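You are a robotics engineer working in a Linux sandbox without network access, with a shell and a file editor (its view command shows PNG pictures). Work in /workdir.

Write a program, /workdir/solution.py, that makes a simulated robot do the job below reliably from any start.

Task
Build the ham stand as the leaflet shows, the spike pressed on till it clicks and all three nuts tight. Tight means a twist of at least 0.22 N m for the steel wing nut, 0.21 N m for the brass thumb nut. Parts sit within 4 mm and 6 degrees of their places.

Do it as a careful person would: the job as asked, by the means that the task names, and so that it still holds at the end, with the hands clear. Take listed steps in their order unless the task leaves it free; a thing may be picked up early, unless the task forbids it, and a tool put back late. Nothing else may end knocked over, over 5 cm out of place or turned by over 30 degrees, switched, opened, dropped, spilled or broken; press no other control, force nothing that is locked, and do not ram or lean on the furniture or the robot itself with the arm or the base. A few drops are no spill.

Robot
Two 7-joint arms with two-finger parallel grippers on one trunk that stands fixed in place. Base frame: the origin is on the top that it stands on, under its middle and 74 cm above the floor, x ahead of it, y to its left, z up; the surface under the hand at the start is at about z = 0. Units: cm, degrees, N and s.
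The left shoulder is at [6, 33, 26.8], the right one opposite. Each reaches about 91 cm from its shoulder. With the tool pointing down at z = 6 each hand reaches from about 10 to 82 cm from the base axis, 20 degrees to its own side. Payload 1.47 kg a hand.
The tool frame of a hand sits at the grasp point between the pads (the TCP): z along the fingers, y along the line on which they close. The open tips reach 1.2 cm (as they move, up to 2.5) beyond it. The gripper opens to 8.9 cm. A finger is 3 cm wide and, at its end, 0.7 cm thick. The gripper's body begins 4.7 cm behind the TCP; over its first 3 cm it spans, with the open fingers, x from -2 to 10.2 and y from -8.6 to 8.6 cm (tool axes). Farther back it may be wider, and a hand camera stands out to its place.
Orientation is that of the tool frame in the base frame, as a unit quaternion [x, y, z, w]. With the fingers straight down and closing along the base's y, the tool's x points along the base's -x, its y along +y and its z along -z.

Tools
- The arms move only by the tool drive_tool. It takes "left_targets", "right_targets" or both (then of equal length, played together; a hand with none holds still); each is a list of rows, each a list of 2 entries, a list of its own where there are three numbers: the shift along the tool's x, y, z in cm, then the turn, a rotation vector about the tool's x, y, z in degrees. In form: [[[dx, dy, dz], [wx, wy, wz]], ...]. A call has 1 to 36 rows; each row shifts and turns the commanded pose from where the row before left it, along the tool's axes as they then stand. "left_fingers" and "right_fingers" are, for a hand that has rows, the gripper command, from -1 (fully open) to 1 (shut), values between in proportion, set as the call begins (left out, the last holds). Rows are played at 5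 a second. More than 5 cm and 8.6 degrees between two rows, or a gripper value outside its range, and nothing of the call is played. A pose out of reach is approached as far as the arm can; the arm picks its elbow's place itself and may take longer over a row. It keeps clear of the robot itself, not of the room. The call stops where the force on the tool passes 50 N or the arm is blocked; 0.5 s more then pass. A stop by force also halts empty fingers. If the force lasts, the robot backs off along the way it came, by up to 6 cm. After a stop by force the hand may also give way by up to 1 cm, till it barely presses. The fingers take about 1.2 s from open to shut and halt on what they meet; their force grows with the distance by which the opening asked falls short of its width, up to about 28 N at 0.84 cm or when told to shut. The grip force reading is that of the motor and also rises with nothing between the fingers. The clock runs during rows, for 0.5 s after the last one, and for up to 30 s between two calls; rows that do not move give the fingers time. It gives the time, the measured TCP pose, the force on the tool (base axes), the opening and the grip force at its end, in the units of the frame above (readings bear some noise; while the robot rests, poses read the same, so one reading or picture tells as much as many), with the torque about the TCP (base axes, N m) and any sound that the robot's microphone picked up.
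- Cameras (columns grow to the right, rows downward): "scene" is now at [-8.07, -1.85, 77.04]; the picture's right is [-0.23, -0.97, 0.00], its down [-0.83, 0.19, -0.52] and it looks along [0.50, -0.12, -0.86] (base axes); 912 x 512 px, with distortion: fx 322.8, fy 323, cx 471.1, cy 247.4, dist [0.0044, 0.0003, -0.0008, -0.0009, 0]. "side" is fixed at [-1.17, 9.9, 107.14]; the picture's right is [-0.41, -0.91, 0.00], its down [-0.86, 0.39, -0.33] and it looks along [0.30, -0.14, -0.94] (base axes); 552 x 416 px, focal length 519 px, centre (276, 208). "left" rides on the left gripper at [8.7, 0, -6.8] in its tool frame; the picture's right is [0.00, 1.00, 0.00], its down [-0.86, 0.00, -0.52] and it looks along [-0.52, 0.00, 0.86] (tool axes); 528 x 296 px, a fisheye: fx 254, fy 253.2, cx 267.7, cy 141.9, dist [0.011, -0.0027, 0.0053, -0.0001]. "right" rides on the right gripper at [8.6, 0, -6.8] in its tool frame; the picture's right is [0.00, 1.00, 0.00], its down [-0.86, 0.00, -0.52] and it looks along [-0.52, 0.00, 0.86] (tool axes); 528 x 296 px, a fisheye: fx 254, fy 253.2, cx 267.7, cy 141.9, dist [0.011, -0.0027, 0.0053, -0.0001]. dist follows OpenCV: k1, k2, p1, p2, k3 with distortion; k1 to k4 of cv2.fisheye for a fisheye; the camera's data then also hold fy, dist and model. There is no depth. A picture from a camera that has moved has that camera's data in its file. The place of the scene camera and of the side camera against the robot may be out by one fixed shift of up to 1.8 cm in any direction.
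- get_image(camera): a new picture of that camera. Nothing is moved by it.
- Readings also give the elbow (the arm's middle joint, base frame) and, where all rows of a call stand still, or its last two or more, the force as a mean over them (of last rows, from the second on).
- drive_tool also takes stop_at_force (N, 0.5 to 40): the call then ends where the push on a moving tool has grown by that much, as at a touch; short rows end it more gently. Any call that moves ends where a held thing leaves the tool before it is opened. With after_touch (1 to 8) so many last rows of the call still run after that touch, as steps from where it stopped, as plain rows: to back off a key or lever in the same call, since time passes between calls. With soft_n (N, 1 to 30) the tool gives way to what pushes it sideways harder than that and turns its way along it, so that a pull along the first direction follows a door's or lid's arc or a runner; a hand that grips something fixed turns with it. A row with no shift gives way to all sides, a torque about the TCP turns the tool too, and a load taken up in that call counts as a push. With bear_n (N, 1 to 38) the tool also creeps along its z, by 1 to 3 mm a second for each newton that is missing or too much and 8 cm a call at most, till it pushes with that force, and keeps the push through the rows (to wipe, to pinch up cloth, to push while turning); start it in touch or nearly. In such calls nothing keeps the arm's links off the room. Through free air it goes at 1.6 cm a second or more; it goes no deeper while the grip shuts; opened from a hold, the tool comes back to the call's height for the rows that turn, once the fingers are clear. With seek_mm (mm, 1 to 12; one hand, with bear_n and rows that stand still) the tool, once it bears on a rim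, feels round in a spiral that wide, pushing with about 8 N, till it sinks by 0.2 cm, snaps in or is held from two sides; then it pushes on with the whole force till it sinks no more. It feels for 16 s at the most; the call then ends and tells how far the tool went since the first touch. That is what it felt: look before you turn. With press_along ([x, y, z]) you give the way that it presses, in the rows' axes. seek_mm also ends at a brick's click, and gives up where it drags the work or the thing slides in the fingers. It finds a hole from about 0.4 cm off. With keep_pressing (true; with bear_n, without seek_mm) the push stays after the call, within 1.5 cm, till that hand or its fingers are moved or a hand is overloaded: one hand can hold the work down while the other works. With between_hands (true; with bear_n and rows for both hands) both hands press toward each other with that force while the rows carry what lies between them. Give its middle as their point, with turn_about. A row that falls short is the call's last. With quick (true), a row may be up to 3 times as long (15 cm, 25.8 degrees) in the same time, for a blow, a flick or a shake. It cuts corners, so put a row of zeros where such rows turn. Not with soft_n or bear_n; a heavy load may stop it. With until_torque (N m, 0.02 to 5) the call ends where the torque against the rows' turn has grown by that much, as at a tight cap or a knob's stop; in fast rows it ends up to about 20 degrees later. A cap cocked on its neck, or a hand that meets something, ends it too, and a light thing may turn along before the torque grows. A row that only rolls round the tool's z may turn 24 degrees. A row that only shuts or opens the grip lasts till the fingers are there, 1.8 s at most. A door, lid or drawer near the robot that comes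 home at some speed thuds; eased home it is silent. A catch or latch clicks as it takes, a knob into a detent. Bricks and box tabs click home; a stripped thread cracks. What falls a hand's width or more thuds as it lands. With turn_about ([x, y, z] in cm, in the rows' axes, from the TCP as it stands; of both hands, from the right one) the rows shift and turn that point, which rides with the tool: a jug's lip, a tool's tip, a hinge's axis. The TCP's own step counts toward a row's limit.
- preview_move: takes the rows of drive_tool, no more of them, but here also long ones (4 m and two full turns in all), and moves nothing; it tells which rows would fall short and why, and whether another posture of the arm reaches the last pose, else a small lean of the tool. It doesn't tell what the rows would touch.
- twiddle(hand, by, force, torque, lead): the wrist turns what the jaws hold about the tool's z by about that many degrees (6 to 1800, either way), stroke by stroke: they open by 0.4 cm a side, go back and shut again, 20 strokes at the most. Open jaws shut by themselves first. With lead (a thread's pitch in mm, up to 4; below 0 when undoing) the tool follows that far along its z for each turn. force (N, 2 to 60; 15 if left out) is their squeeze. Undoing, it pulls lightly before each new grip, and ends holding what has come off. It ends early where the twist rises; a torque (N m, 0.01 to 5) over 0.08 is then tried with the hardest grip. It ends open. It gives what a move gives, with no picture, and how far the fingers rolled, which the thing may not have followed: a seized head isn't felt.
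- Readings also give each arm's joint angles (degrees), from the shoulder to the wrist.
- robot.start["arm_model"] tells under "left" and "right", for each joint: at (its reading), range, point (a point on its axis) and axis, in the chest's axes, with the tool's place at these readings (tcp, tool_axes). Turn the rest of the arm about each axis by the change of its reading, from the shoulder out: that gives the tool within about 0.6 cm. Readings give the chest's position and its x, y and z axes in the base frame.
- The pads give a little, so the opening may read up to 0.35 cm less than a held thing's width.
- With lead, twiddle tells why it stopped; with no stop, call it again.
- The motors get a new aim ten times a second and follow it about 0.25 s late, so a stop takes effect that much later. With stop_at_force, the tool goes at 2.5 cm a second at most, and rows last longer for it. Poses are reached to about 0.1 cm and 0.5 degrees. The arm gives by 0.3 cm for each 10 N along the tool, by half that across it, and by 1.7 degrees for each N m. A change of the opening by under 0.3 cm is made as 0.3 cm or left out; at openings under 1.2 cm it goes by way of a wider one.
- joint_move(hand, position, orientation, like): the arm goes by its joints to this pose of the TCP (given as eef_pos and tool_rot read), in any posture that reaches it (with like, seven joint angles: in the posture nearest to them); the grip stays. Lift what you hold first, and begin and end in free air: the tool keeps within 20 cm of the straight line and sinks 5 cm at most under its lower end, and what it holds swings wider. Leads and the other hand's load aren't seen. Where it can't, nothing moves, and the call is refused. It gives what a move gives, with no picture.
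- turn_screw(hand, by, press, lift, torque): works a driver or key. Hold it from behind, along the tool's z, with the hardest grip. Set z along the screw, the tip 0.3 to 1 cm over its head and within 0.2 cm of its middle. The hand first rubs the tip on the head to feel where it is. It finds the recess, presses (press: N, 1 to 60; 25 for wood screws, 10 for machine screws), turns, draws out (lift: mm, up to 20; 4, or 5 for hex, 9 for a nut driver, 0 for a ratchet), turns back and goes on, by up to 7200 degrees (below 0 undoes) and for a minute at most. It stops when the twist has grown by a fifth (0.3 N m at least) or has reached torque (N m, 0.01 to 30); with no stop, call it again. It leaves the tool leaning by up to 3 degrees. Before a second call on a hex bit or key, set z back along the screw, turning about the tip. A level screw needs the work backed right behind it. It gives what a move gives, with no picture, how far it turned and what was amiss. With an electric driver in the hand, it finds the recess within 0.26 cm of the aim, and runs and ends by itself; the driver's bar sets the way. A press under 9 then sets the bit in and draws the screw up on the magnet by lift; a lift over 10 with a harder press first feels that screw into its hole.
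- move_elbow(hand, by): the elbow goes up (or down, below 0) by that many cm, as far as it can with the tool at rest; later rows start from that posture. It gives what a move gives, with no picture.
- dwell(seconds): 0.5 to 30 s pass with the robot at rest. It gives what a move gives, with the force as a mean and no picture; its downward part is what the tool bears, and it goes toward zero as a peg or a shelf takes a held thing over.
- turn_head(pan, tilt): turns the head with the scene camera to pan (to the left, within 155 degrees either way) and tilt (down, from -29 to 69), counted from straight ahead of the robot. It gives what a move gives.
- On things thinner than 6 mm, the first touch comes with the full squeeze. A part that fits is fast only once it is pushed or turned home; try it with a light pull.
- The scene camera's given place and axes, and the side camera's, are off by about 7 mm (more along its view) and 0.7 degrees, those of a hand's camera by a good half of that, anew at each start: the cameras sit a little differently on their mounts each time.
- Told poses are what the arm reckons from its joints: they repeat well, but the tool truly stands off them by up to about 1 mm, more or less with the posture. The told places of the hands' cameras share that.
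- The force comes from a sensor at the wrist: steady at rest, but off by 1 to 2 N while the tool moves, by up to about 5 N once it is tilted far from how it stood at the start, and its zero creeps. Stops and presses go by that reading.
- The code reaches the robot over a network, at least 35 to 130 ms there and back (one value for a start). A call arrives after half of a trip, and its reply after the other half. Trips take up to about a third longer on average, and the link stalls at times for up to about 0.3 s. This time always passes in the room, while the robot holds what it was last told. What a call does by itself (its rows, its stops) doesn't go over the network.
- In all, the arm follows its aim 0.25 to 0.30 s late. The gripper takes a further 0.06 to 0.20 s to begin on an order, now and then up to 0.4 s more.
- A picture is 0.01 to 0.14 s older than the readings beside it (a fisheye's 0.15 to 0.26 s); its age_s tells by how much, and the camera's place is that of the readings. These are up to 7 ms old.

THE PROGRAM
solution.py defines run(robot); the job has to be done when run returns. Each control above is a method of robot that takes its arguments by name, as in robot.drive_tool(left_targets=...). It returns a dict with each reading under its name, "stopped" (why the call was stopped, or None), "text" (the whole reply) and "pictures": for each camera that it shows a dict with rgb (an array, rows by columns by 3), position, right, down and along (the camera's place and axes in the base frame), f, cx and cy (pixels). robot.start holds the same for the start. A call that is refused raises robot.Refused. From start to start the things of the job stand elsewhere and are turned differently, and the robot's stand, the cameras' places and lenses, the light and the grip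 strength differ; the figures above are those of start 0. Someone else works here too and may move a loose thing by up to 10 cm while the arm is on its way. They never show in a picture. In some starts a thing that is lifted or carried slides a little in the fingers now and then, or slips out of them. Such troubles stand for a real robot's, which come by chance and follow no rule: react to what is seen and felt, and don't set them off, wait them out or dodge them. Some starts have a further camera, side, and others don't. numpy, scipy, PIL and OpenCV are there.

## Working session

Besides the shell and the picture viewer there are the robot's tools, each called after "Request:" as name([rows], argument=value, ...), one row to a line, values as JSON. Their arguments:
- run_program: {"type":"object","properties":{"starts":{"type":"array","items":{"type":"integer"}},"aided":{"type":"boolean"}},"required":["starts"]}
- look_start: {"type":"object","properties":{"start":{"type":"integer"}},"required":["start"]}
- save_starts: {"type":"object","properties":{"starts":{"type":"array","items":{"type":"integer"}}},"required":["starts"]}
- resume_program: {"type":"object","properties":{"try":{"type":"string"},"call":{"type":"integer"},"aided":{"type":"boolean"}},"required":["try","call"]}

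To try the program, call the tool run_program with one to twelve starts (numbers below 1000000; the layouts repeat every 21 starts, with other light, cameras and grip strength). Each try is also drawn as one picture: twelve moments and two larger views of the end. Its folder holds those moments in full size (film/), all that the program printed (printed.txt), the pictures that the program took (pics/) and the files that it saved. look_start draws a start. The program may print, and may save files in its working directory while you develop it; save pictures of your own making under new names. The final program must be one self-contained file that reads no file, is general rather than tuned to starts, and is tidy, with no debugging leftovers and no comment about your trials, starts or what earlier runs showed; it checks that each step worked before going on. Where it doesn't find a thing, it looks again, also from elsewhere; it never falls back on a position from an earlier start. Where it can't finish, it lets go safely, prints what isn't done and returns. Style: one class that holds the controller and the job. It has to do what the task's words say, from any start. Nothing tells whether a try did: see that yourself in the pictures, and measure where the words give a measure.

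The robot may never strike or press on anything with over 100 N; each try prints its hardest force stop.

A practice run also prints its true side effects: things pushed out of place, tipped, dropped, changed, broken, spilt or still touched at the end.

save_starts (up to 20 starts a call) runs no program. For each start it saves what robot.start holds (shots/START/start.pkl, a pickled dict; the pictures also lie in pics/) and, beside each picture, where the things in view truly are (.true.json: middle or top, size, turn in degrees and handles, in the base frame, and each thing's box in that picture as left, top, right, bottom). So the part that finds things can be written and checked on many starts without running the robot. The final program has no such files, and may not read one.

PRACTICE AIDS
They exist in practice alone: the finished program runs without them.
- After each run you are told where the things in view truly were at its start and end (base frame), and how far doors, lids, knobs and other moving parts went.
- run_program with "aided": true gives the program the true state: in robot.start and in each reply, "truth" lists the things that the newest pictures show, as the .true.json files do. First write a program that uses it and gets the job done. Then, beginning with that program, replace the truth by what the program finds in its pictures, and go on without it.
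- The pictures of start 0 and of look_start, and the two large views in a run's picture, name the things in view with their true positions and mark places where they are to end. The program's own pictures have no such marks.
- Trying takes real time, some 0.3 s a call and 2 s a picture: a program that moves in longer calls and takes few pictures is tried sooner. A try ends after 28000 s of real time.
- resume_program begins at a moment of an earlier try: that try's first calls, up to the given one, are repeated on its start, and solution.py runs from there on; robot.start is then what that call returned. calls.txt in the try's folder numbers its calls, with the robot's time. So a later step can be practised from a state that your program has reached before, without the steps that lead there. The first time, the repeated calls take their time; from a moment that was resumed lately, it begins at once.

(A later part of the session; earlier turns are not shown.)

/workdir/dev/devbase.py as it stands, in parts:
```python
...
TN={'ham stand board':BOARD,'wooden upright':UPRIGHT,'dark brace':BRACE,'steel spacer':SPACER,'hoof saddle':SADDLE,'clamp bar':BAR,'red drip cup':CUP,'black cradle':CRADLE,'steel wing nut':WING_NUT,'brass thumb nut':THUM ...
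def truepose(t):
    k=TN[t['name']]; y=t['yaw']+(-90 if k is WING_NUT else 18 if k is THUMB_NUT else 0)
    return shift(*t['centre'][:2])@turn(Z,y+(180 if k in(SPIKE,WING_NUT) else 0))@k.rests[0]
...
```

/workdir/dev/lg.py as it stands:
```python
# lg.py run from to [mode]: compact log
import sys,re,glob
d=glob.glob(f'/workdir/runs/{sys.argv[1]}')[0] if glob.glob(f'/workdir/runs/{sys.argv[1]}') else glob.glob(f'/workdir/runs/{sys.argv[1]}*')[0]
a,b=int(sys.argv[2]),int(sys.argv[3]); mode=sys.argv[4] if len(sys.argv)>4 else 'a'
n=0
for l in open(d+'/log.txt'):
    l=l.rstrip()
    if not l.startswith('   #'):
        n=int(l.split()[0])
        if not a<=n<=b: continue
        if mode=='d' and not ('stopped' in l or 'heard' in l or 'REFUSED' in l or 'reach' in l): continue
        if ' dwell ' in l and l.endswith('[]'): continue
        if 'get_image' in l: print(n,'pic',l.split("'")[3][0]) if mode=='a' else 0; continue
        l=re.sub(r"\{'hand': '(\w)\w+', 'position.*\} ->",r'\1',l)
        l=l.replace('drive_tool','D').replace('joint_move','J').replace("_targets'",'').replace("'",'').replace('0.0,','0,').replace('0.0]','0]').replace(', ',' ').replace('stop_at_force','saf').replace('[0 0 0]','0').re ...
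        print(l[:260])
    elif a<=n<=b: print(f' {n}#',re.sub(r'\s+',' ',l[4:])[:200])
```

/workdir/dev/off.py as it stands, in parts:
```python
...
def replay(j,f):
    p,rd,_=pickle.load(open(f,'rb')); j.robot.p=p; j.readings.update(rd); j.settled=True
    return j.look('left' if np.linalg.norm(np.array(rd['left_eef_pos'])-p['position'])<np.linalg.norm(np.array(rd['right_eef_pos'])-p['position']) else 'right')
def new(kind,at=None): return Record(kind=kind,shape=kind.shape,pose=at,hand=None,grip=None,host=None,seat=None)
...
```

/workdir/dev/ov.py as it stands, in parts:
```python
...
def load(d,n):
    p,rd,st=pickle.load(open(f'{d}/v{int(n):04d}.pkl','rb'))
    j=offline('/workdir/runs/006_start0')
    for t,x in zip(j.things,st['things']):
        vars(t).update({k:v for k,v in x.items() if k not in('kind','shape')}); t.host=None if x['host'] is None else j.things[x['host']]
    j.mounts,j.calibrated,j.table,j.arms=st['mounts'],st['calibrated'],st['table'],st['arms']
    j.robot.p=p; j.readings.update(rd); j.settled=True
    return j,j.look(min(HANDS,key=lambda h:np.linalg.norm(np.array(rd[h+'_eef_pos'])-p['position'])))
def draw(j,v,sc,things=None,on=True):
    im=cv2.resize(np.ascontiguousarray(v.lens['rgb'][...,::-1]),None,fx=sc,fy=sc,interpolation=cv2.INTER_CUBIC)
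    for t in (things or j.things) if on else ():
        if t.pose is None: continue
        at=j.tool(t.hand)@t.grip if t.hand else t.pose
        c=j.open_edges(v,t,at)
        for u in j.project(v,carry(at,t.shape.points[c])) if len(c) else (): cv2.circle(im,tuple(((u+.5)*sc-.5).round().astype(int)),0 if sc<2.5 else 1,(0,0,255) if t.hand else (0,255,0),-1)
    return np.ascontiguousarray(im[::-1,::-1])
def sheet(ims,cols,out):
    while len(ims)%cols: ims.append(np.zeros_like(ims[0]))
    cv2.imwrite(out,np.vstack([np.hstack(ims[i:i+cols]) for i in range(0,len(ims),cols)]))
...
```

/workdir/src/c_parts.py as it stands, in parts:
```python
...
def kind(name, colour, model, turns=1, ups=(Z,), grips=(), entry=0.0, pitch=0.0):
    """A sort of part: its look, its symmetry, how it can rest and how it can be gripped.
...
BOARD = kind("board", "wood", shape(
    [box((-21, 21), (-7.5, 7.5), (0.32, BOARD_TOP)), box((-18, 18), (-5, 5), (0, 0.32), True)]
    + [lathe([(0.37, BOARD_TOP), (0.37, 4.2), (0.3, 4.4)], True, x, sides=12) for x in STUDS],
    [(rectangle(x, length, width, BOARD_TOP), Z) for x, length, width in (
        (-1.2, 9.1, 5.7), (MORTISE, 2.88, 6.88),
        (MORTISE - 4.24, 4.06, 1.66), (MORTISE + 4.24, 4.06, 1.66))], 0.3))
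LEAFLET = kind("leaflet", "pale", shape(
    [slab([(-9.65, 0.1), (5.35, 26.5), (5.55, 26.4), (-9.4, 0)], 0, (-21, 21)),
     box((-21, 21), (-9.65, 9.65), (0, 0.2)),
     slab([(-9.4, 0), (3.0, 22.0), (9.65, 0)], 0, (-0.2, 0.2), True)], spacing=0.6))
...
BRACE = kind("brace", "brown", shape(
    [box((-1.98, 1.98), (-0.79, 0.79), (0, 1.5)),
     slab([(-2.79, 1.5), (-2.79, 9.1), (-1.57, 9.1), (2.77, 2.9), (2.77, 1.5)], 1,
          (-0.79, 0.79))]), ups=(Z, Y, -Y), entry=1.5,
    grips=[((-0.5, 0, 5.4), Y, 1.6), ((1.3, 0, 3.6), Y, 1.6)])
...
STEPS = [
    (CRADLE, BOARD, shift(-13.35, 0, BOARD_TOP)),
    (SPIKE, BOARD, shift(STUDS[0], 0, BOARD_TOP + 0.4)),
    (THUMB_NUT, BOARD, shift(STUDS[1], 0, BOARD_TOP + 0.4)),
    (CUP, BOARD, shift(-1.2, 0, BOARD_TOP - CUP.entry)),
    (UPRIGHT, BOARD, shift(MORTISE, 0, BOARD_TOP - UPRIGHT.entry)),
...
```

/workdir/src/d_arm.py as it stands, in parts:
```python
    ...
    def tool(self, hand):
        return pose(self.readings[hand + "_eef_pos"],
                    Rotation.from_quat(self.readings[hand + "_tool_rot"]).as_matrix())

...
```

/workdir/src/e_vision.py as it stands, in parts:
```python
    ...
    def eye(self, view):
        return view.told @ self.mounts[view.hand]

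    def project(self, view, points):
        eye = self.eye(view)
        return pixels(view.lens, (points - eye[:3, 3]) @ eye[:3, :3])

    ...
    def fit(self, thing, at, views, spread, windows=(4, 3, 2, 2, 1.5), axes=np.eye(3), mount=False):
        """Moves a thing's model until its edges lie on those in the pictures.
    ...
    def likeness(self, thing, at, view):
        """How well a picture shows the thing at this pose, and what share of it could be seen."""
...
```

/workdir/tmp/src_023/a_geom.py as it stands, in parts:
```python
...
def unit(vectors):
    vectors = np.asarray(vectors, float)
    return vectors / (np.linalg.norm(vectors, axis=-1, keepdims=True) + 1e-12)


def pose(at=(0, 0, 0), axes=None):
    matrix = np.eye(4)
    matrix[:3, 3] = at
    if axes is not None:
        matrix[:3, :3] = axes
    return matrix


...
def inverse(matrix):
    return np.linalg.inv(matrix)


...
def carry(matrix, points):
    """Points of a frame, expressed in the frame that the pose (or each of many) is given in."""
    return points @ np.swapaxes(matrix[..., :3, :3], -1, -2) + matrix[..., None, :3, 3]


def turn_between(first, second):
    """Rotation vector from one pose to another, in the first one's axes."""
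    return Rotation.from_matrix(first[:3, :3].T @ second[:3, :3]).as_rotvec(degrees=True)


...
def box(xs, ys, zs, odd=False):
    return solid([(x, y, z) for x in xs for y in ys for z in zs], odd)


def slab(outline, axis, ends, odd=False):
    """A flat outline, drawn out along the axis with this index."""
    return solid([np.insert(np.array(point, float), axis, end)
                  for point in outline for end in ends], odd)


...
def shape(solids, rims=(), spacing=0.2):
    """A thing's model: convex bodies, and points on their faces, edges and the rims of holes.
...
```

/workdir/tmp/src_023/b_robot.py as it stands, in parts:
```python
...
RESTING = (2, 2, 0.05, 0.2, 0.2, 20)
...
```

```bash
cd /workdir; python3 dev/lg.py 025_start3 337 343 a | cut -c1-170; for s in 0 1 2 4 6 7 9 10 11; do python3 dev/lg.py 025_start$s 0 9999 d | grep -v "found\|preview" | awk '/plan drip/,/cp done3/' | grep "gripped\|sunk\|confirm drip" | tail -3 | cut -c1-60 | tr '\n' ' '; echo; done; cd dev; python3 ov.py a.png 3 1.5 "(0,296,60,470)" 1 025_start3 326 335 345
```

```text
337 t=560.1 D {left: 1x[[0.07 0 0.19] [0 0 -0]] saf: 8} -> [21.05 2.01 8.43] [-0.5 0.4 0] [-0.07 -0.09 -0.02] 5.47 []
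 337#  aimed [-0.01 -0.02 2.4 ] [ 0.28 -0.03 -0.21] F[-0.5 0.4 0. ]
338 t=564.2 D {left: 17x[0 0] bear_n: 5 soft_n: 2 press_along: [0.35 0.01 0.94]} -> [21.07 1.98 7.58] [-0.5 1.4 2.8] [-0.13 -0.01 -0.04] 5.47 []
339 t=567.7 D {left: 14x[0 0] bear_n: 5 soft_n: 2 press_along: [0.34 0 0.94]} -> [21.07 2.04 7.14] [-0.4 1.6 2.6] [-0.16 -0.03 -0.04] 5.47 []
340 t=570.9 D {left: 13x[0 0] bear_n: 5 soft_n: 2 press_along: [0.34 0 0.94]} -> [21.05 2.03 6.7] [-0.4 1.6 2.7] [-0.13 -0.03 -0.05] 5.47 []
341 t=574.0 D {left: 12x[0 0] bear_n: 5 soft_n: 2 press_along: [0.34 0 0.94]} -> [21.05 2.02 6.4] [-0.9 1.8 4.4] [-0.08 -0.09 0] 5.47 []
 341#  sunk [ 0.03 -0.05 0.37] [-0.08 -0.5 -0.24] F[-0.9 1.8 4.4]
 341#  [cp in3 call 341]
342 t=575.7 D {left: 1x[0 0] left_fingers: -0.5973003374578176} -> [21.05 2.02 6.39] [-0.5 0.4 0.8] [-0.08 -0.09 -0.02] 7.13 []
343 t=577.3 D {left: 5x[[0 0 -1.41] 0]} -> [21.25 -0.39 12.9] [-0.5 0.7 0.9] [-0.13 -0.08 -0.03] 7.13 []
 290#  gripped 5.49 5.5 18.2 [-0.2 -0.4 1.2]  306#  sunk [ 0.04 0.03 -0.02] [0.18 0.21 0.05] F[-1.3 -0.3   310#  confirm drip cup 0.78 [0.93 0.88] [ 0.04 -0.09 0.05]  
 328#  gripped 5.48 5.5 18.3 [0.6 0.2 0.3]  343#  sunk [ 0.07 -0.02 -0.04] [ 0.27 -0.02 -0.16] F[0.9 0.  347#  confirm drip cup 0.76 [0.99 0.87] [ 0.02 0.04 -0.06]  
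 330#  gripped 5.48 5.5 17.9 [ 0.4 -0.4 -0.2]  347#  sunk [-0.01 -0.01 0.08] [ 0.01 -0.44 0.05] F[0.6 1.8   351#  confirm drip cup 0.81 [0.95 0.87] [-0.04 -0.18 0.01]  
 329#  gripped 5.47 5.5 18.1 [0.5 0.4 0.6]  344#  sunk [ 0.05 -0.03 -0.07] [0.24 0.63 0.04] F[-0.2 1.8   348#  confirm drip cup 0.81 [0.92 0.87] [-0.05 -0.17 0.03]  
 432#  gripped 5.48 5.5 18.1 [0. 0.1 0.6]  448#  sunk [ 0.02 -0.04 0.12] [ 0.32 0.34 -0.14] F[-0.5 0.1  452#  confirm drip cup 0.87 [0.92 0.88] [-0.08 -0.13 0.02]  
 302#  gripped 5.47 5.5 18.3 [ 0.2 -0.4 0.5]  317#  sunk [ 0. 0.11 -0.06] [0.41 0.91 0.1 ] F[0.8 1.9 4.8]  321#  confirm drip cup 0.79 [0.94 0.87] [ 0.11 -0.13 0.02]  
 300#  gripped 5.47 5.5 18.2 [ 0.3 0.3 -0.1]  315#  sunk [ 0.06 0.05 -0.03] [ 0.1 0.15 -0.16] F[0.8 0. 4.  319#  confirm drip cup 0.72 [0.94 0.88] [ 0.08 -0.06 0.02]  
 308#  gripped 5.47 5.5 18.3 [0.4 0.3 0.3]  324#  sunk [ 0.18 -0.07 0.01] [ 0.03 -0.5 -0.02] F[-0.4 -1.  328#  confirm drip cup 0.62 [0.94 0.85] [-0.09 0.14 0.02] [ 
 432#  gripped 5.47 5.5 18.3 [ 0. 0.1 -0.5]  447#  sunk [-0.07 -0.04 0.06] [ 0.03 -0.06 0.06] F[-0.4 1.   451#  confirm drip cup 0.81 [0.92 0.85] [-0.01 -0.18 0.01]  
```

View /workdir/tmp/a.png

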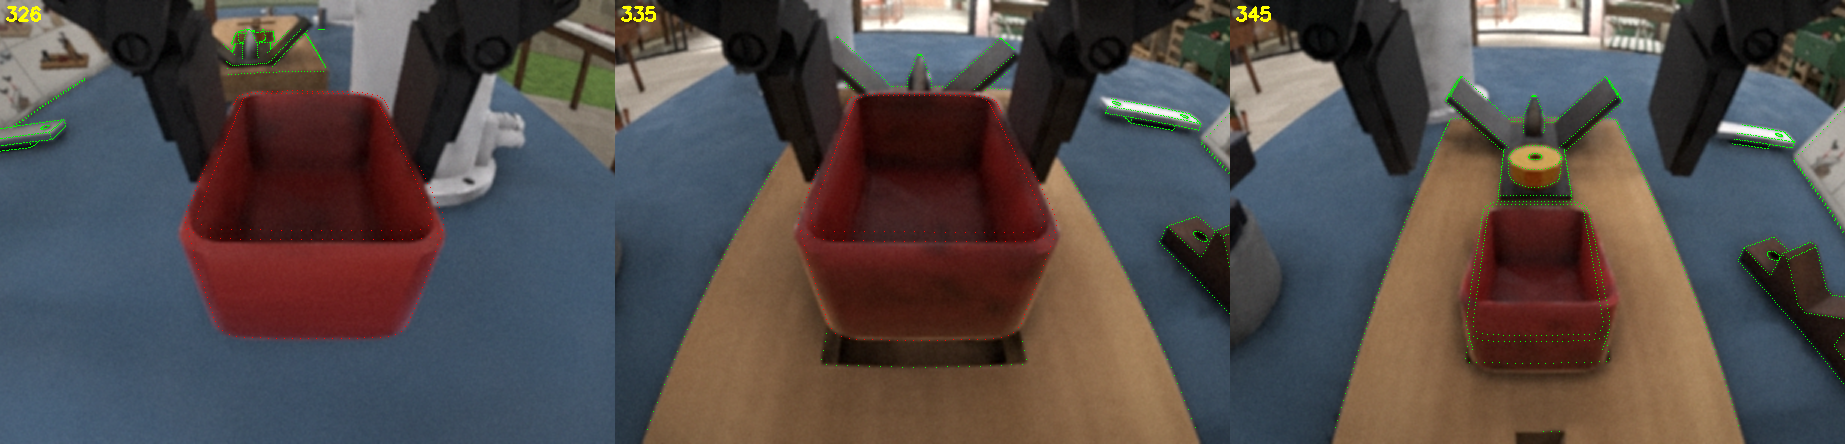

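```bash
cd /workdir/dev; cat off.py | head -40; cat > t11.py <<'EOF'
# true motion of held things in the tool frame
from ov import *
KS=[BOARD,LEAFLET]+[s[0] for s in STEPS]
def tool(rd,h): return pose(rd[h+'_eef_pos'],Rotation.from_quat(rd[h+'_tool_rot']).as_matrix())
for d in sorted(glob.glob('/workdir/runs/025*')):
    holds_=[]; last=None
    for f in sorted(glob.glob(d+'/v*.pkl')):
        p,rd,st=pickle.load(open(f,'rb')); k=[i for i,t in enumerate(st['things']) if t['hand']]
        if not k: last=None; continue
        k=k[0]; t=st['things'][k]; T=tool(rd,t['hand']); kind=KS[k]; at=T@t['grip']; c=carry(at,kind.shape.middle[None])[0]
        tr=[u for u in st['truth'] or [] if TN.get(u['name']) is kind and np.linalg.norm(c-u['centre'])<3]
        if not tr: continue
        if last!=k: holds_.append((kind.name,[])); last=k
        u=min(tr,key=lambda u:np.linalg.norm(c-u['centre']))
        holds_[-1][1].append((int(f[-8:-4]),carry(inverse(T),np.array([u['centre']]))[0]-carry(inverse(t['plan'].tool) if 0 else np.eye(4),np.zeros((1,3)))[0],carry(t['grip'],kind.shape.middle[None])[0],u['tilt'],T[2,:3]))
    out=[]
    for name,H in holds_:
        base=H[0][2]
        prev=base
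        for n,c,e,tilt,up in H:
            if np.linalg.norm(c-prev)>0.27: out.append(f"{name[:6]}@{n} {np.round(c-prev,1)} down{np.round(-up,1)} t{tilt}"); prev=c
    print(d[-7:],len(holds_),'holds:',' | '.join(out).replace('  ',' ').replace('0. ','0 '))
EOF
python3 t11.py
```

```text
# offline harness: the class on recorded pictures
import sys,pickle,glob,time,os
def source(extra=()):
    return ''.join(open('/workdir/'+f).read() for f in ['src/a_geom.py','src/b_robot.py','src/c_parts.py','src/c2_pictures.py','src/c3_head.py','src/d_arm.py','src/e_vision.py','src/f_plan.py','src/g_track.py','src/h_job.py',*extra])
exec(source())
exec(open('/workdir/dev/lib.py').read().split('\n',2)[2])
class Fake:
    def get_image(s,camera): return {'pictures':{camera:s.p}}
def offline(d):
    r=Fake(); r.start=pickle.load(open(d+'/start.pkl','rb')); return HamStand(r)
def replay(j,f):
    p,rd,_=pickle.load(open(f,'rb')); j.robot.p=p; j.readings.update(rd); j.settled=True
    return j.look('left' if np.linalg.norm(np.array(rd['left_eef_pos'])-p['position'])<np.linalg.norm(np.array(rd['right_eef_pos'])-p['position']) else 'right')
def new(kind,at=None): return Record(kind=kind,shape=kind.shape,pose=at,hand=None,grip=None,host=None,seat=None)
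def err(kind,A,B):
    m=kind.shape.middle[None]; a=min(gap_between(A,B@s)[1] for s in kind.symmetries)
    if kind is SPIKE: a=np.degrees(np.arccos(np.clip(A[:3,2]@B[:3,2],-1,1)))
    return np.linalg.norm(carry(A,m)-carry(B,m)),a

def truemap(j,tr):
    for t in tr:
        k=TN[t['name']]; next(u for u in j.things if u.kind is k and u.pose is None).pose=truepose(t)
HamStand.debug=lambda s,*a: print('   #',*a) if os.environ.get('V') else None
_start0 12 holds: 
_start1 12 holds: 
start10 11 holds: drip c@311 [ 0.3 -0.1 -0.1] down[ 0.3 -0  0.9] t0 | brace@405 [ 0.3 0 -0.2] down[ 0.4 -0  0.9] t0 | brace@478 [ 0.2 0.1 -0.2] down[ 0.3 -0  0.9] t0
start11 18 holds: brace@615 [ 0.3 -0 -0.1] down[ 0.3 -0  1. ] t0 | brace@636 [-0.1 0  0.7] down[ 0.1 -0  1. ] t4 | brace@686 [ 0.2 -0.1 -0.3] down[ 0.4 -0  0.9] t0 | clamp @855 [0.1 0 0.3] down[-0 -0 1.] t1
_start2 16 holds: brace@398 [ 0.3 -0 -0.1] down[0.3 0 0.9] t1 | brace@429 [ 0.3 0 -0 ] down[ 0.4 -0  0.9] t0 | wing n@778 [ 0.3 -0 -0 ] down[ 0 -0 1.] t0
_start3 9 holds: drip c@326 [ 0.3 0.1 -0.1] down[0.3 0 0.9] t0 | brace@405 [ 0.2 -0 -0.2] down[0.3 0 1. ] t1 | brace@411 [0.1 0 0.7] down[ 0.1 -0  1. ] t5 | brace@431 [ 0.3 -0 -0.1] down[ 0.4 -0  0.9] t0
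_start4 8 holds: brace@418 [0 0 0.3] down[-0.2 -0  1. ] t1
_start5 3 holds: spike@158 [0 0 0.4] down[0 0 1.] t3
_start6 9 holds: drip c@441 [-0.1 -0 -0.4] down[-0 -0 1.] t0 | brace@497 [ 0.3 -0.1 0.5] down[0.3 0 1. ] t0
_start7 8 holds: 
_start8 3 holds: spike@185 [-0.3 0  0.2] down[ 0.1 -0  1. ] t110
_start9 17 holds: brace@365 [ 0.2 0 -0.2] down[ 0.3 -0  0.9] t0 | brace@439 [ 0.4 0 -0.3] down[0.3 0 0.9] t1
```

```bash
cd /workdir/dev; cat > t12.py <<'EOF'
from ov import *
ims=[]
for d,n in (('025_start3',385),('025_start3',388),('025_start9',431),('025_start9',434),('025_start11',607),('025_start11',610)):
    j,v=load('/workdir/runs/'+d,n); tr=pickle.load(open(f'/workdir/runs/{d}/v{n:04d}.pkl','rb'))[2]['truth']
    th=min([t for t in j.things if t.kind is BRACE],key=lambda t:np.linalg.norm((t.pose-v.tool)[:3,3]))
    u=min([u for u in tr if u['name']=='dark brace'],key=lambda u:np.linalg.norm(th.pose[:2,3]-u['centre'][:2]))
    at,e=j.fit(th,th.pose,[v],RESTING,(8,6,4,3,2,1.5)); T=truepose(u)
    print(n,(inverse(T)@th.pose)[:3,3].round(2),(inverse(T)@at)[:3,3].round(2),turn_between(T,at).round(1),round(float(e),2))
    th.pose=T; im=draw(j,v,4,[th]); c=j.project(v,carry(T,np.array([[1,0,3.]])))[0]; x,y=int((528-c[0])*4),int((296-c[1])*4)
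    im=cv2.copyMakeBorder(im,500,500,500,500,0); ims.append(im[y+500-480:y+500+260,x+500-130:x+500+130])
sheet(ims,6,'/workdir/tmp/a.png')
EOF
python3 t12.py
```

```text
385 [-0.02  0.06 -0.03] [-0.22  0.08 -0.08] [ 0.1 -0.1  0.4] 0.95
388 [-0.22  0.08 -0.08] [-0.25  0.03 -0.05] [ 0.1 -0.2  0.4] 0.91
431 [-0.08  0.01 -0.06] [-0.39  0.01 -0.07] [ 0.1 -0.  -0. ] 0.93
434 [-0.39  0.01 -0.07] [-0.32 -0.03 -0.03] [ 0.1 -0.   0.2] 0.93
607 [ 0.05  0.05 -0.05] [-0.16 -0.03 -0.07] [-0.1  0.1  0.5] 0.9
610 [-0.16 -0.03 -0.07] [-0.24 -0.02 -0.09] [-0.1  0.   0.7] 0.92
```

View /workdir/tmp/a.png

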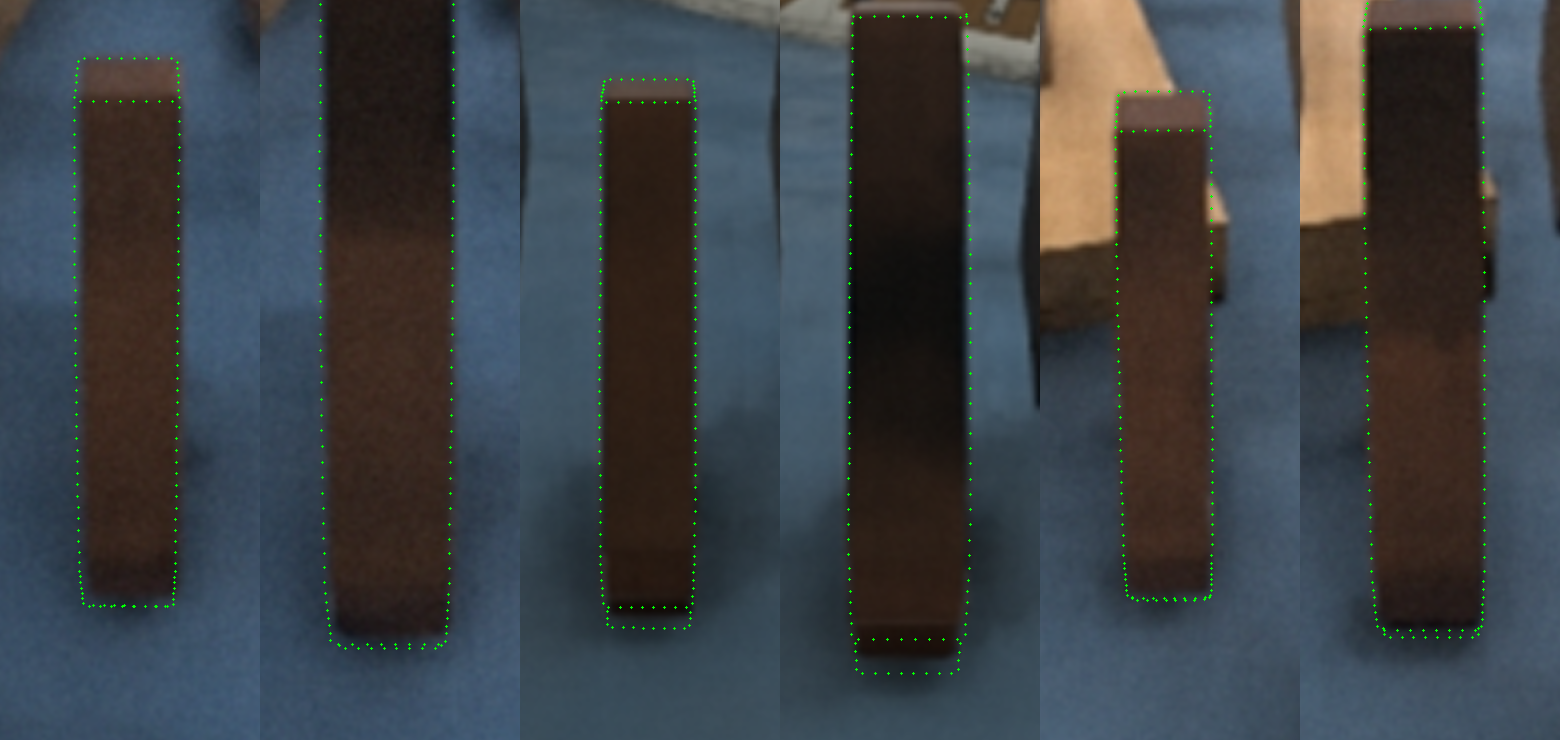

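```bash
cd /workdir/dev; cat > t13.py <<'EOF'
# closest side views of a kind at its true rest pose
from ov import *
name=sys.argv[1]; kind=TN[name]; C=[]
for d in sorted(glob.glob('/workdir/runs/025*')):
    for f in sorted(glob.glob(d+'/v*.pkl')):
        p,rd,st=pickle.load(open(f,'rb'))
        if len(st['calibrated'])<2: continue
        for u in st['truth'] or []:
            if u['name']==name and abs(u['centre'][2]-carry(kind.rests[0],kind.shape.middle[None])[0,2])<.12 and u['tilt']==0:
                r=np.array(u['centre'])-p['position']; D=np.linalg.norm(r); T=truepose(u)
                side=abs(unit(r)@T[:3,1]); off=unit(r)@p['along']
                if off>.8 and side>.55 and abs(unit(r)@p['down'])<.35: C.append((D/side,d,int(f[-8:-4]),u))
C.sort(key=lambda c:c[0]); ims=[]; seen=set()
for D,d,n,u in C:
    if (d,tuple(u['centre'])) in seen: continue
    seen.add((d,tuple(u['centre'])))
    j,v=load(d,n); th=min([t for t in j.things if t.kind is kind],key=lambda t:np.linalg.norm(t.pose[:2,3]-u['centre'][:2]))
    T=truepose(u)
    if j.likeness(th,T,v)[1]<.95: continue
    th.pose,e=j.fit(th,T,[v],(.05,.05,.03,.1,.1,.5)); print(d[-7:],n,round(D),(inverse(T)@th.pose)[:3,3].round(2),round(float(e),2))
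    im=draw(j,v,4,[th]); c=j.project(v,np.array([u['centre']]))[0]; x,y=int((528-c[0])*4),int((296-c[1])*4)
    im=cv2.copyMakeBorder(im,500,500,500,500,0); ims.append(im[y+500-260:y+500+260,x+500-200:x+500+200])
    if len(ims)==4: break
sheet(ims,4,'/workdir/tmp/a.png')
EOF
python3 t13.py "dark brace"
```

```text
_start1 387 27 [-0.02 -0.03 -0.06] 0.84
_start3 436 64 [ 0.04 -0.02  0.  ] 0.67
start11 529 85 [-0.03  0.06 -0.02] 0.41
start11 529 86 [-0.04  0.05 -0.02] 0.58
```

View /workdir/tmp/a.png

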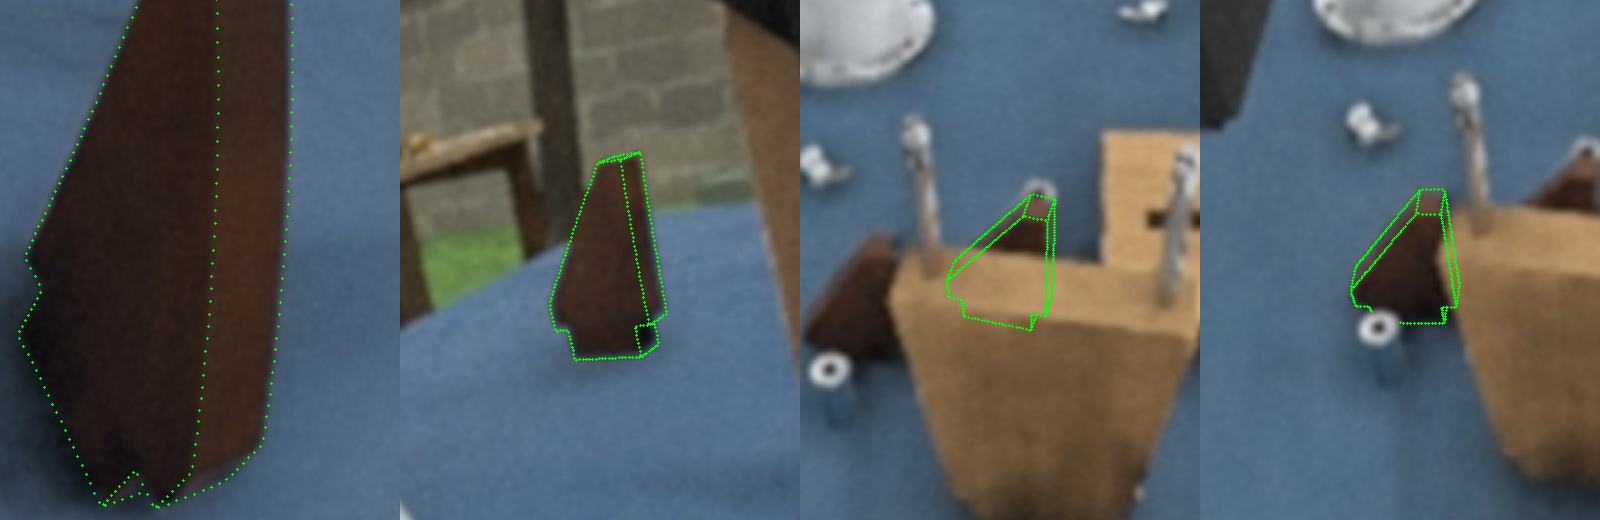

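```bash
cd /workdir/dev; cat > t14.py <<'EOF'
# bias of pick-up and in-hand fits against truth, in tool axes
from ov import *
import re
cv2.setNumThreads(1)
KS=[BOARD,LEAFLET]+[s[0] for s in STEPS]; R={}
only=os.environ.get('ONLY')
for a in sys.argv[1:]:
  for d in sorted(glob.glob('/workdir/runs/'+a)):
    L=open(d+'/log.txt').read().split('\n'); n=0; pics=[]; ev=[]
    for l in L:
        if l and not l.startswith('   #'):
            n=int(l.split()[0])
            if 'get_image' in l: pics.append(n)
        elif '# gripped' in l: ev.append((pics[-2],pics[-1],len(pics)))
    for n0,n1,k in ev:
        if k>=len(pics): continue
        st=pickle.load(open(f'{d}/v{pics[k]:04d}.pkl','rb'))[2]; i=[i for i,t in enumerate(st['things']) if t['hand']]
        if not i or (only and KS[i[0]].name not in only): continue
        i=i[0]; kind=KS[i]
        def err_(j,v,at,tr):
            c=carry(at,kind.shape.middle[None])[0]; U=[u for u in tr if TN.get(u['name']) is kind]
            if not U: return np.full(3,np.nan)
            u=min(U,key=lambda u:np.linalg.norm(c-u['centre'])); return (c-u['centre'])@v.tool[:3,:3]
        j,v=load(d,n1); th=j.things[i]; tr=pickle.load(open(f'{d}/v{n1:04d}.pkl','rb'))[2]['truth']
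        at,e=j.fit(th,th.pose,[v],RESTING,(8,6,4,3,2,1.5)); a1=err_(j,v,at,tr); lying=th.pose[2,2]<.9
        j,v=load(d,pics[k]); th=j.things[i]; at=v.tool@th.grip
        for _ in range(3): at,e2=j.fit(th,at,[v],(0.3,0.04,0.1,0.4,.3,0.4),(6,4,3,2,1.5),v.tool[:3,:3])
        R.setdefault(kind.name+(' lying' if lying else ''),[]).append(np.r_[a1,e,err_(j,v,at,st['truth']),e2])
for k,r in R.items():
    r=np.array(r); m=np.nanmedian(r,0); s=1.48*np.nanmedian(np.abs(r-m),0)
    print(f'{k:16s}{len(r):3d} pick',m[:4].round(2),s[:3].round(2),'held',m[4:].round(2),s[4:7].round(2))
EOF
export OMP_NUM_THREADS=1; python3 t14.py "025*"
```

```text
cradle           12 pick [-0.05  0.04 -0.    0.88] [0.06 0.07 0.04] held [-0.04  0.05  0.01  0.85] [0.08 0.03 0.06]
spike lying      15 pick [-0.11  0.01  0.03  0.73] [0.12 0.09 0.04] held [-0.03 -0.   -0.01  0.83] [0.08 0.06 0.07]
spike            11 pick [ 0.01  0.08 -0.02  0.82] [0.04 0.1  0.01] held [ 0.    0.05 -0.02  0.96] [0.02 0.04 0.04]
brass thumb nut  11 pick [-0.02  0.01 -0.02  0.94] [0.07 0.07 0.02] held [-0.03  0.05  0.03  1.  ] [0.05 0.07 0.06]
drip cup         11 pick [-0.02  0.05 -0.01  0.72] [0.05 0.08 0.05] held [-0.12  0.05  0.03  0.52] [0.12 0.06 0.07]
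upright          10 pick [-0.01  0.04  0.    0.85] [0.05 0.03 0.01] held [-0.03  0.02 -0.12  0.86] [0.07 0.02 0.03]
brace            25 pick [-0.17  0.    0.16  0.93] [0.05 0.05 0.05] held [-0.21  0.02  0.04  0.9 ] [0.05 0.04 0.06]
saddle            6 pick [ 0.02  0.07 -0.03  0.82] [0.12 0.04 0.03] held [0.01 0.06 0.01 0.89] [0.06 0.04 0.06]
spacer           10 pick [ 0.02  0.03 -0.04  0.85] [0.04 0.07 0.03] held [ 0.04  0.01 -0.06  0.95] [0.08 0.12 0.04]
clamp bar         4 pick [-0.01  0.09  0.08  0.95] [0.03 0.08 0.01] held [-0.04  0.07  0.08  0.81] [0.06 0.04 0.04]
wing nut lying    6 pick [-0.05  0.02  0.06  0.88] [0.07 0.06 0.02] held [-0.11  0.04  0.    0.88] [0.02 0.03 0.05]
wing nut          5 pick [-0.02 -0.02  0.02  0.85] [0.11 0.12 0.02] held [-0.06  0.05  0.07  0.83] [0.01 0.02 0.07]
```

```bash
cd /workdir; export OMP_NUM_THREADS=1; cp src/c_parts.py tmp/cp.py; try(){ python3 - "$1" "$2" <<'EOF'
import sys
s=open('/workdir/tmp/cp.py').read()
a=s.index('    [box((-1.98, 1.98)'); b=s.index('ups=(Z, Y, -Y)')
s=s[:a]+f'''    [slab({sys.argv[1]}, 1, (-0.78, 0.78)),
     slab({sys.argv[2]}, 1,
          (-0.78, 0.78))]), '''+s[b:]
open('/workdir/src/c_parts.py','w').write(s)
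EOF
(cd dev; ONLY=brace python3 t14.py "025*"); }
try "[(-1.98, 1.5), (-1.8, 0), (1.8, 0), (1.98, 1.5)]" "[(-2.79, 1.5), (-2.79, 9.1), (-1.57, 9.1), (2.77, 2.9), (2.6, 1.5)]"
try "[(-1.98, 1.5), (-1.7, 0), (1.7, 0), (1.98, 1.5)]" "[(-2.79, 1.5), (-2.79, 9.1), (-1.57, 9.1), (2.77, 2.9), (2.5, 1.5)]"
try "[(-1.98, 1.5), (-1.72, 0), (1.72, 0), (1.98, 1.5)]" "[(-2.79, 1.5), (-2.72, 9.1), (-1.6, 9.1), (2.77, 2.9), (2.65, 1.55), (2, 1.5)]"
try "[(-1.98, 1.5), (-1.72, 0), (1.72, 0), (1.98, 1.5)]" "[(-2.79, 1.5), (-2.72, 9.1), (-1.6, 9.1), (2.77, 2.9), (2.55, 1.5)]"
```

```text
brace            25 pick [0.01 0.   0.06 0.9 ] [0.03 0.05 0.03] held [-0.02  0.02 -0.01  0.82] [0.06 0.04 0.06]
brace            25 pick [0.06 0.   0.04 0.88] [0.04 0.05 0.04] held [0.03 0.02 0.   0.84] [0.05 0.03 0.08]
brace            25 pick [0.04 0.   0.04 0.91] [0.06 0.05 0.03] held [-0.    0.02  0.03  0.83] [0.05 0.03 0.07]
brace            25 pick [0.06 0.   0.03 0.91] [0.04 0.05 0.03] held [0.01 0.02 0.01 0.86] [0.05 0.03 0.07]
```

```bash
cd /workdir; sed -i 's/(-1.72, 0), (1.72, 0)/(-1.76, 0), (1.76, 0)/; s/(2.55, 1.5)\]/(2.57, 1.5)]/' src/c_parts.py; f(){ python3 dev/lg.py 025_start$1 0 9999 d | grep -v "found\|preview\|D {" | awk '/cp done10/,0' | sed 's/wing nut/wn/; s/confirm/cf/' | cut -c1-$3 | grep -v "$4" | head -$2; }; f 2 52 105 "cf upright\|held"; echo; f 9 40 105 "cf upright\|held" | tail -22
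```

```text
 592#  [cp done10 call 592]
 592#  plan wn right False 9.4 4.18 [ 34. -60. 0.29]
 598#  cf wn 0.84 [0.95 1. ] [0.06 0.1 0. ] [-0.56 0.02 0.02]
 601#  cf wn 0.88 [0.97 1. ] [-0.02 -0.01 0.01] [-0.51 -0.01 0.02]
 603#  gripped 4.16 4.18 27.4 [-0.1 0.8 0.5]
 606#  SETBACK no clear way for the right arm
 609#  plan wn right False 6.4 4.18 [34. 24. 0.29]
 617#  set down 0.03396348449469283
 621#  cf wn 0.88 [0.68 1. ] [ 0.02 -0.04 0.01] [ 0.03 -0. 0.09]
 621#  plan wn right True 3.3 1.72 [ 21.47 -37.34 24.45]
 627#  cf wn 0.86 [0.65 1. ] [ 0. -0.07 0. ] [-0.03 -0.04 -0.59]
 630#  cf wn 0.85 [0.7 1. ] [ 0.02 -0.03 0.01] [-0.02 -0.03 0.28]
 632#  gripped 1.68 1.72 28.1 [0.1 0.7 0.1]
 646#  aimed [-0.02 0.06 1.44] [-0.14 0.07 0.11] F[ 0.3 0.6 -0.1]
 647#  sunk [-0.03 0. 0.81] [-0.14 0.07 0.11] F[-0.8 1. 0.3]
 651#  catch None -0.2 [-0.8 0.7 -0.1] 25.24334015133014
 651#  [cp in11 call 651]
 655#  cf wn 0.84 [0.22 1. ] [ 0.04 -0. -0.03] [0.04 0.02 0.01]
 658#  stroke 0 0.77 False [-0.15, 0.03, -0.02] [ 0.4 0.3 -2.4] 1.68
 662#  cf wn 0.95 [0.16 1. ] [ 0.02 0. -0.01] [-0. 0.05 0.67]
 665#  stroke 1 0.7 False [-0.06, 0.03, 0.02] [-0.8 0.2 0.4] 1.68
 669#  cf wn 0.93 [0.22 1. ] [-0.01 0.01 -0.04] [-0.01 -0.02 1.35]
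 672#  stroke 2 0.6 False [-0.04, 0.09, 0.02] [-1.8 0.9 0.7] 1.68
 676#  cf wn 0.86 [0.18 1. ] [-0. -0.01 0.02] [ 0.04 -0.01 2.12]
 679#  stroke 3 0.56 False [-0.12, 0.03, 0.01] [ 0.7 0.7 -2. ] 1.68
 683#  cf wn 0.83 [0.18 1. ] [-0.01 0.02 -0.05] [ 0.01 -0.02 2.18]
 686#  stroke 4 0.45 False [-0.14, 0.08, -0.01] [ 0.6 0.4 -2. ] 1.68
 690#  cf wn 0.88 [0.21 1. ] [-0.02 0.02 -0.04] [-0.07 0.02 2.42]
 693#  stroke 5 0.35 False [-0.08, 0.03, 0.0] [ 0.7 0.8 -2. ] 1.68
 697#  cf wn 0.81 [0.18 1. ] [-0.05 0.03 -0.04] [-0.1 0.02 3.37]
 700#  stroke 6 0.24 False [-0.07, 0.05, 0.01] [ 0.8 0.7 -1.7] 1.68
 704#  cf wn 0.68 [0.25 1. ] [-0.06 0.02 -0.01] [-0.06 -0.04 3.2 ]
 707#  stroke 7 0.17 False [-0.06, 0.08, 0.04] [-0.8 1.3 0.4] 1.68
 711#  cf wn 0.79 [0.13 1. ] [-0.05 0.02 0.05] [-0.12 0. 5.96]
 714#  stroke 8 0.15 False [-0.07, -0.01, 0.01] [ 0.9 0.7 -1.8] 1.68
 718#  cf wn 0.83 [0.16 1. ] [-0.03 0.01 0.04] [-0.16 0.02 8.08]
 721#  stroke 9 0.13 False [-0.08, -0.06, -0.01] [0.8 1.1 0.2] 1.58
 725#  cf wn 0.54 [-0.07 1. ] [-0.04 0.01 0.04] [ 0. 0.01 -1.2 ]
 728#  stroke 10 0.1 False [0.15, -0.11, 0.03] [1.1 1.5 0.3] 1.58
 732#  cf wn 0.57 [-0.05 1. ] [-0.05 0.01 0.04] [ 0. -0.02 -1.57]
 735#  stroke 11 0.08 True [-0.16, 0.01, -0.08] [-1.1 0.4 0.3] 1.58
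 737#  [cp done11 call 737]
 737#  plan wn right False 10.7 4.18 [ 50. -60. 0.36]
 744#  cf wn 0.86 [0.95 1. ] [0.04 0.03 0. ] [ 0.94 0.01 -0.01]
 747#  cf wn 0.88 [0.99 1. ] [-0.03 -0.04 0.02] [ 0.86 -0.03 -0. ]
 749#  gripped 4.19 4.18 27.5 [0.1 0.6 0.7]
 759#  set down -0.06504182220195809
 763#  cf wn 0.44 [0.32 1. ] [-0.12 -0. -0.01] [ 0.01 -0.02 7.77]
 763#  plan wn right True 0.8 1.72 [ 30.18 -37.43 24.32]
 770#  cf wn 0.50 [0.04 1. ] [-0.12 0.01 -0. ] [ 0. -0.06 -4.67]
 773#  cf wn 0.45 [0.08 1. ] [-0.26 -0.01 -0.01] [ 0.01 -0.01 0.88]
 775#  gripped 1.68 1.72 27.9 [0.5 0.7 0.4]

 768#  cf wn 0.78 [0.94 1. ] [ 0.08 -0.13 -0.03] [ 1.68 -0.01 0.01]
 771#  cf wn 0.86 [0.86 1. ] [-0.02 -0.01 0.01] [-0.36 0.01 -0.01]
 773#  gripped 4.2 4.18 26.9 [-0.6 0.2 0. ]
 776#  SETBACK no clear way for the right arm
 874#  plan wn right False 5.3 4.18 [ 38. -60. 0.22]
 874#  SETBACK no clear way for the right arm
 972#  plan wn right False 5.5 4.18 [ 38. -60. 0.22]
 980#  set down -0.23589241956876886
 984#  cf wn 0.77 [0.73 1. ] [ 0.15 0.17 -0.01] [-0.02 0.01 1.47]
 1081#  plan wn right True 2.0 1.72 [ 21.92 -26.32 24.43]
 1088#  cf wn 0.65 [0.61 1. ] [-0.01 -0.03 0.01] [-0.01 0.01 0.26]
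 1091#  cf wn 0.85 [0.46 1. ] [-0.01 0.01 0.01] [ 0.01 -0.03 -1.06]
 1093#  gripped 1.68 1.72 27.6 [-0.8 -0.3 0.1]
 1107#  aimed [-0.02 -0.04 2.55] [0.26 0.36 0.06] F[-1.1 -0.4 0.4]
 1108#  sunk [ 0.01 -0.15 2.52] [-0.48 -0.03 0.14] F[-1.1 -0.6 0.3]
 1112#  catch None 0.2 [-1. -0.4 -0.3] 27.511037043258632
 1112#  [cp in11 call 1112]
 1116#  cf wn 0.33 [0.38 1. ] [ 0.03 -0.02 0.14] [-0. -0.04 -4.19]
 1116#  SETBACK the wn has come off its thread
 1243#  SETBACK no wn is to be seen
 1365#  SETBACK no wn is to be seen
 1483#  SETBACK no wn is to be seen
```

```bash
cd /workdir; python3 dev/lg.py 025_start1 0 9999 d | grep -v "found\|preview\|D {" | awk '/cp done6/,0' | grep "upright\|SETB\|sunk\|plan" | cut -c1-110 | head -20; python3 dev/lg.py 025_start5 0 9999 d | grep -v "found\|preview\|board" | awk '/cp done0/,0' | cut -c1-200 | grep -v "aimed" | sed -n '7,24p'; grep -h REFUSED runs/025_start11/log.txt | head -2 | cut -c1-330
```

```text
 478#  plan saddle left True 0.7 3.4 [20.96 -6.24 18.04]
 499#  confirm upright 0.84 [0.71 0.13] [0.03 0.05 0. ] [ 0.02 0.1 -0.33]
 507#  sunk [0.07 0.07 0.06] [-0.11 0.12 -0.08] F[-0.7 0.9 3.9]
 511#  plan spacer left True 0.3 1.8 [16.68 -6.04 19.28]
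 533#  confirm upright 0.68 [0.79 0.24] [ 0.12 -0.2 -0. ] [ 0.29 -0.39 -0.39]
 536#  confirm upright 0.57 [0.78 0.25] [ 0.01 -0.17 0. ] [-0.04 -0.31 -1.04]
 540#  sunk [-0.01 0.04 4.49] [-0.14 -0.32 -0.29] F[-1.1 -0.3 3.3]
 543#  confirm upright 0.65 [0.73 0.19] [ 0.09 -0.24 -0. ] [ 0.33 -0.32 -1.06]
 546#  confirm upright 0.69 [0.74 0.18] [ 0.18 -0.22 -0.01] [ 0.42 -0.37 -1.02]
 552#  sunk [ 0.1 -0.02 0.17] [0.03 0.07 0.23] F[-0.9 0.9 6.5]
 556#  plan spacer left True 0.6 1.8 [25.37 -7.03 19.35]
 577#  confirm upright 0.51 [0. 0.] [-0.01 0.08 -0. ] [-0.07 0.31 0.81]
 580#  confirm upright 0.58 [0. 0.] [-0.02 0.08 -0. ] [-0.02 0.28 0.16]
 584#  sunk [0.1 0.16 6.24] [-0.23 -0.04 -0.13] F[-0.4 0.9 4. ]
 587#  confirm upright 0.48 [0. 0.] [-0.21 0.13 -0.02] [-0.03 -0. -1.46]
 590#  confirm upright 0.50 [0. 0.] [ 0.29 -0.06 -0. ] [-0.12 0.2 0.93]
 594#  sunk [0.12 0.18 6.28] [ 0.12 -0.15 -0.17] F[0.4 0.8 6.3]
 597#  confirm upright 0.50 [0. 0.] [-0.08 0.06 -0. ] [-0.01 0.19 -0.08]
 600#  confirm upright 0.48 [0. 0.] [-0.01 0.12 -0. ] [-0.02 0.2 0.17]
 604#  sunk [0.17 0.18 6.25] [ 0.22 -0.47 -0.26] F[0.3 1.1 7.7]
 125#  held spike 0.96 [0.23 0.86] [0.05 0.02 0.03] [ 0. -0.26 -0.02]
 126#  plan spike left False 7.4 1.6 [50. 20. 0.27]
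 130#  held spike 0.81 [0.14 1. ] [-0.09 0.02 -0.01] [ 0. -0.01 0.04]
132 t=184.4 D {left: 12x[[-0.09 0 0.04] 0] saf: 2} -> [50.76 20.85 2.91] [-0.4 -0.3 0.3] [0.05 -0.11 -0.04] 1.6 [stopped in row 11 (left hand): the force on the tool changed by as much as was asked]
 132#  set down -0.15745836116540773
 136#  confirm spike 0.79 [1. 1.] [0.08 0.02 0. ] [-0.04 0. 0. ]
 136#  plan spike right True 0.7 1.6 [26.49 6.34 3.5 ]
 145#  confirm spike 0.82 [0.98 1. ] [-0.05 -0.05 0.01] [-0.01 -0.03 -0. ]
 148#  confirm spike 0.85 [1. 1.] [ 0.01 -0.01 0.01] [-0.04 -0.01 0. ]
 150#  gripped 1.6 1.6 27.7 [0. 0.1 0.3]
 153#  held spike 0.98 [1. 1.] [ 0.02 -0. 0. ] [ 0.08 0.24 -0. ]
 158#  held spike 0.91 [1. 1.] [0.31 0.05 0.07] [ 0.22 -2.35 0.01]
 161#  held spike 0.75 [1. 1.] [ 0.02 -0.01 -0. ] [-0.06 -0.87 -0. ]
 164#  sunk [-0.01 -0.01 1.27] [-0.27 0.3 0. ] F[-1.3 -1.1 5.9]
 167#  held spike 0.75 [1. 1.] [-0.06 -0.01 -0.03] [-0.01 -0.36 -0. ]
 170#  held spike 0.72 [1. 1.] [ 0.22 -0. -0.06] [ 0.02 1.87 -0. ]
 173#  sunk [-0.09 0.04 1.34] [0. 0.27 0.08] F[-0.1 -1.8 8. ]
 176#  held spike 0.74 [1. 1.] [-0.12 0.01 0. ] [ 0.04 -1.7 0.01]
1183 joint_move REFUSED it found no way there; nothing moved {'hand': 'right', 'position': [46.847282983035456, -25.936614027481504, 16.25861565656234], 'orientation': [-0.5780797111684379, 0.7342417339180679, -0.07852020166415868, 0.3471995127286674], 'like': [28.43333333333333, -17.200000000000003, -10.93333333333333, 155.7333
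1210 joint_move REFUSED it found no way there; nothing moved {'hand': 'right', 'position': [32.02058801909442, 0.47478943812893704, 47.32840859902221], 'orientation': [0.8014954614128428, -0.1173169425347283, 0.04701311829366211, -0.584492538050935], 'like': [65.69229815973533, -48.220611658194954, -14.933333333333334, 146.44485
```

```bash
cd /workdir/dev; python3 ov.py a1.png 3 1.15 - 1 025_start1 533 577 590;  python3 ov.py a2.png 3 2.3 "(30,190,132,396)" 1 025_start5 153 158 161;  python3 ov.py a3.png 3 1.15 - 1 025_start0 $(grep -B4 "gripped" ../runs/025_start0/log.txt | grep get_image | tail -7 | head -3 | cut -d' ' -f1); python3 -c "
import cv2,numpy as np
I=[cv2.imread(f'../tmp/a{k}.png') for k in (1,2,3)]; w=min(i.shape[1] for i in I)
cv2.imwrite('../tmp/a.png',np.vstack([i[:,:w] for i in I]))"; cd ..; python3 dev/lg.py 025_start0 0 9999 d | awk '/cp done10/,0' | grep "plan\|gripped\|confirm" | cut -c1-110 | head -12
```

```text
 536#  plan wing nut left False 12.6 2.39 [38. 20. 0.88]
 545#  confirm wing nut 0.83 [0.84 1. ] [0.09 0.13 0.01] [-0.66 0.04 -0.07]
 548#  confirm wing nut 0.79 [0.64 1. ] [ 0.02 -0.07 0. ] [-0.43 0.02 -0.06]
 550#  gripped 1.27 2.39 27.6 [ 0.9 -2.4 1.8]
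 570#  plan wing nut left False 12.1 2.39 [38. 20. 0.88]
 579#  confirm wing nut 0.50 [0.47 1. ] [ 0.1 0.16 -0.02] [-4.27 0. 0.02]
 582#  confirm wing nut 0.40 [0.37 1. ] [ 0.01 -0.04 -0.02] [ 1.74 -0.02 0.04]
 602#  plan wing nut left False 12.0 2.39 [38. 20. 0.96]
 605#  plan wing nut left False 12.1 2.39 [38. 20. 0.96]
 608#  plan wing nut right False 12.9 2.39 [ 42. -48. 0.96]
 615#  confirm wing nut 0.50 [0.38 1. ] [ 0.13 0.26 -0.02] [-2.78 0. 0.04]
 618#  confirm wing nut 0.47 [0.2 1. ] [-0.05 -0.33 -0.04] [-0.18 0.06 0.01]
```

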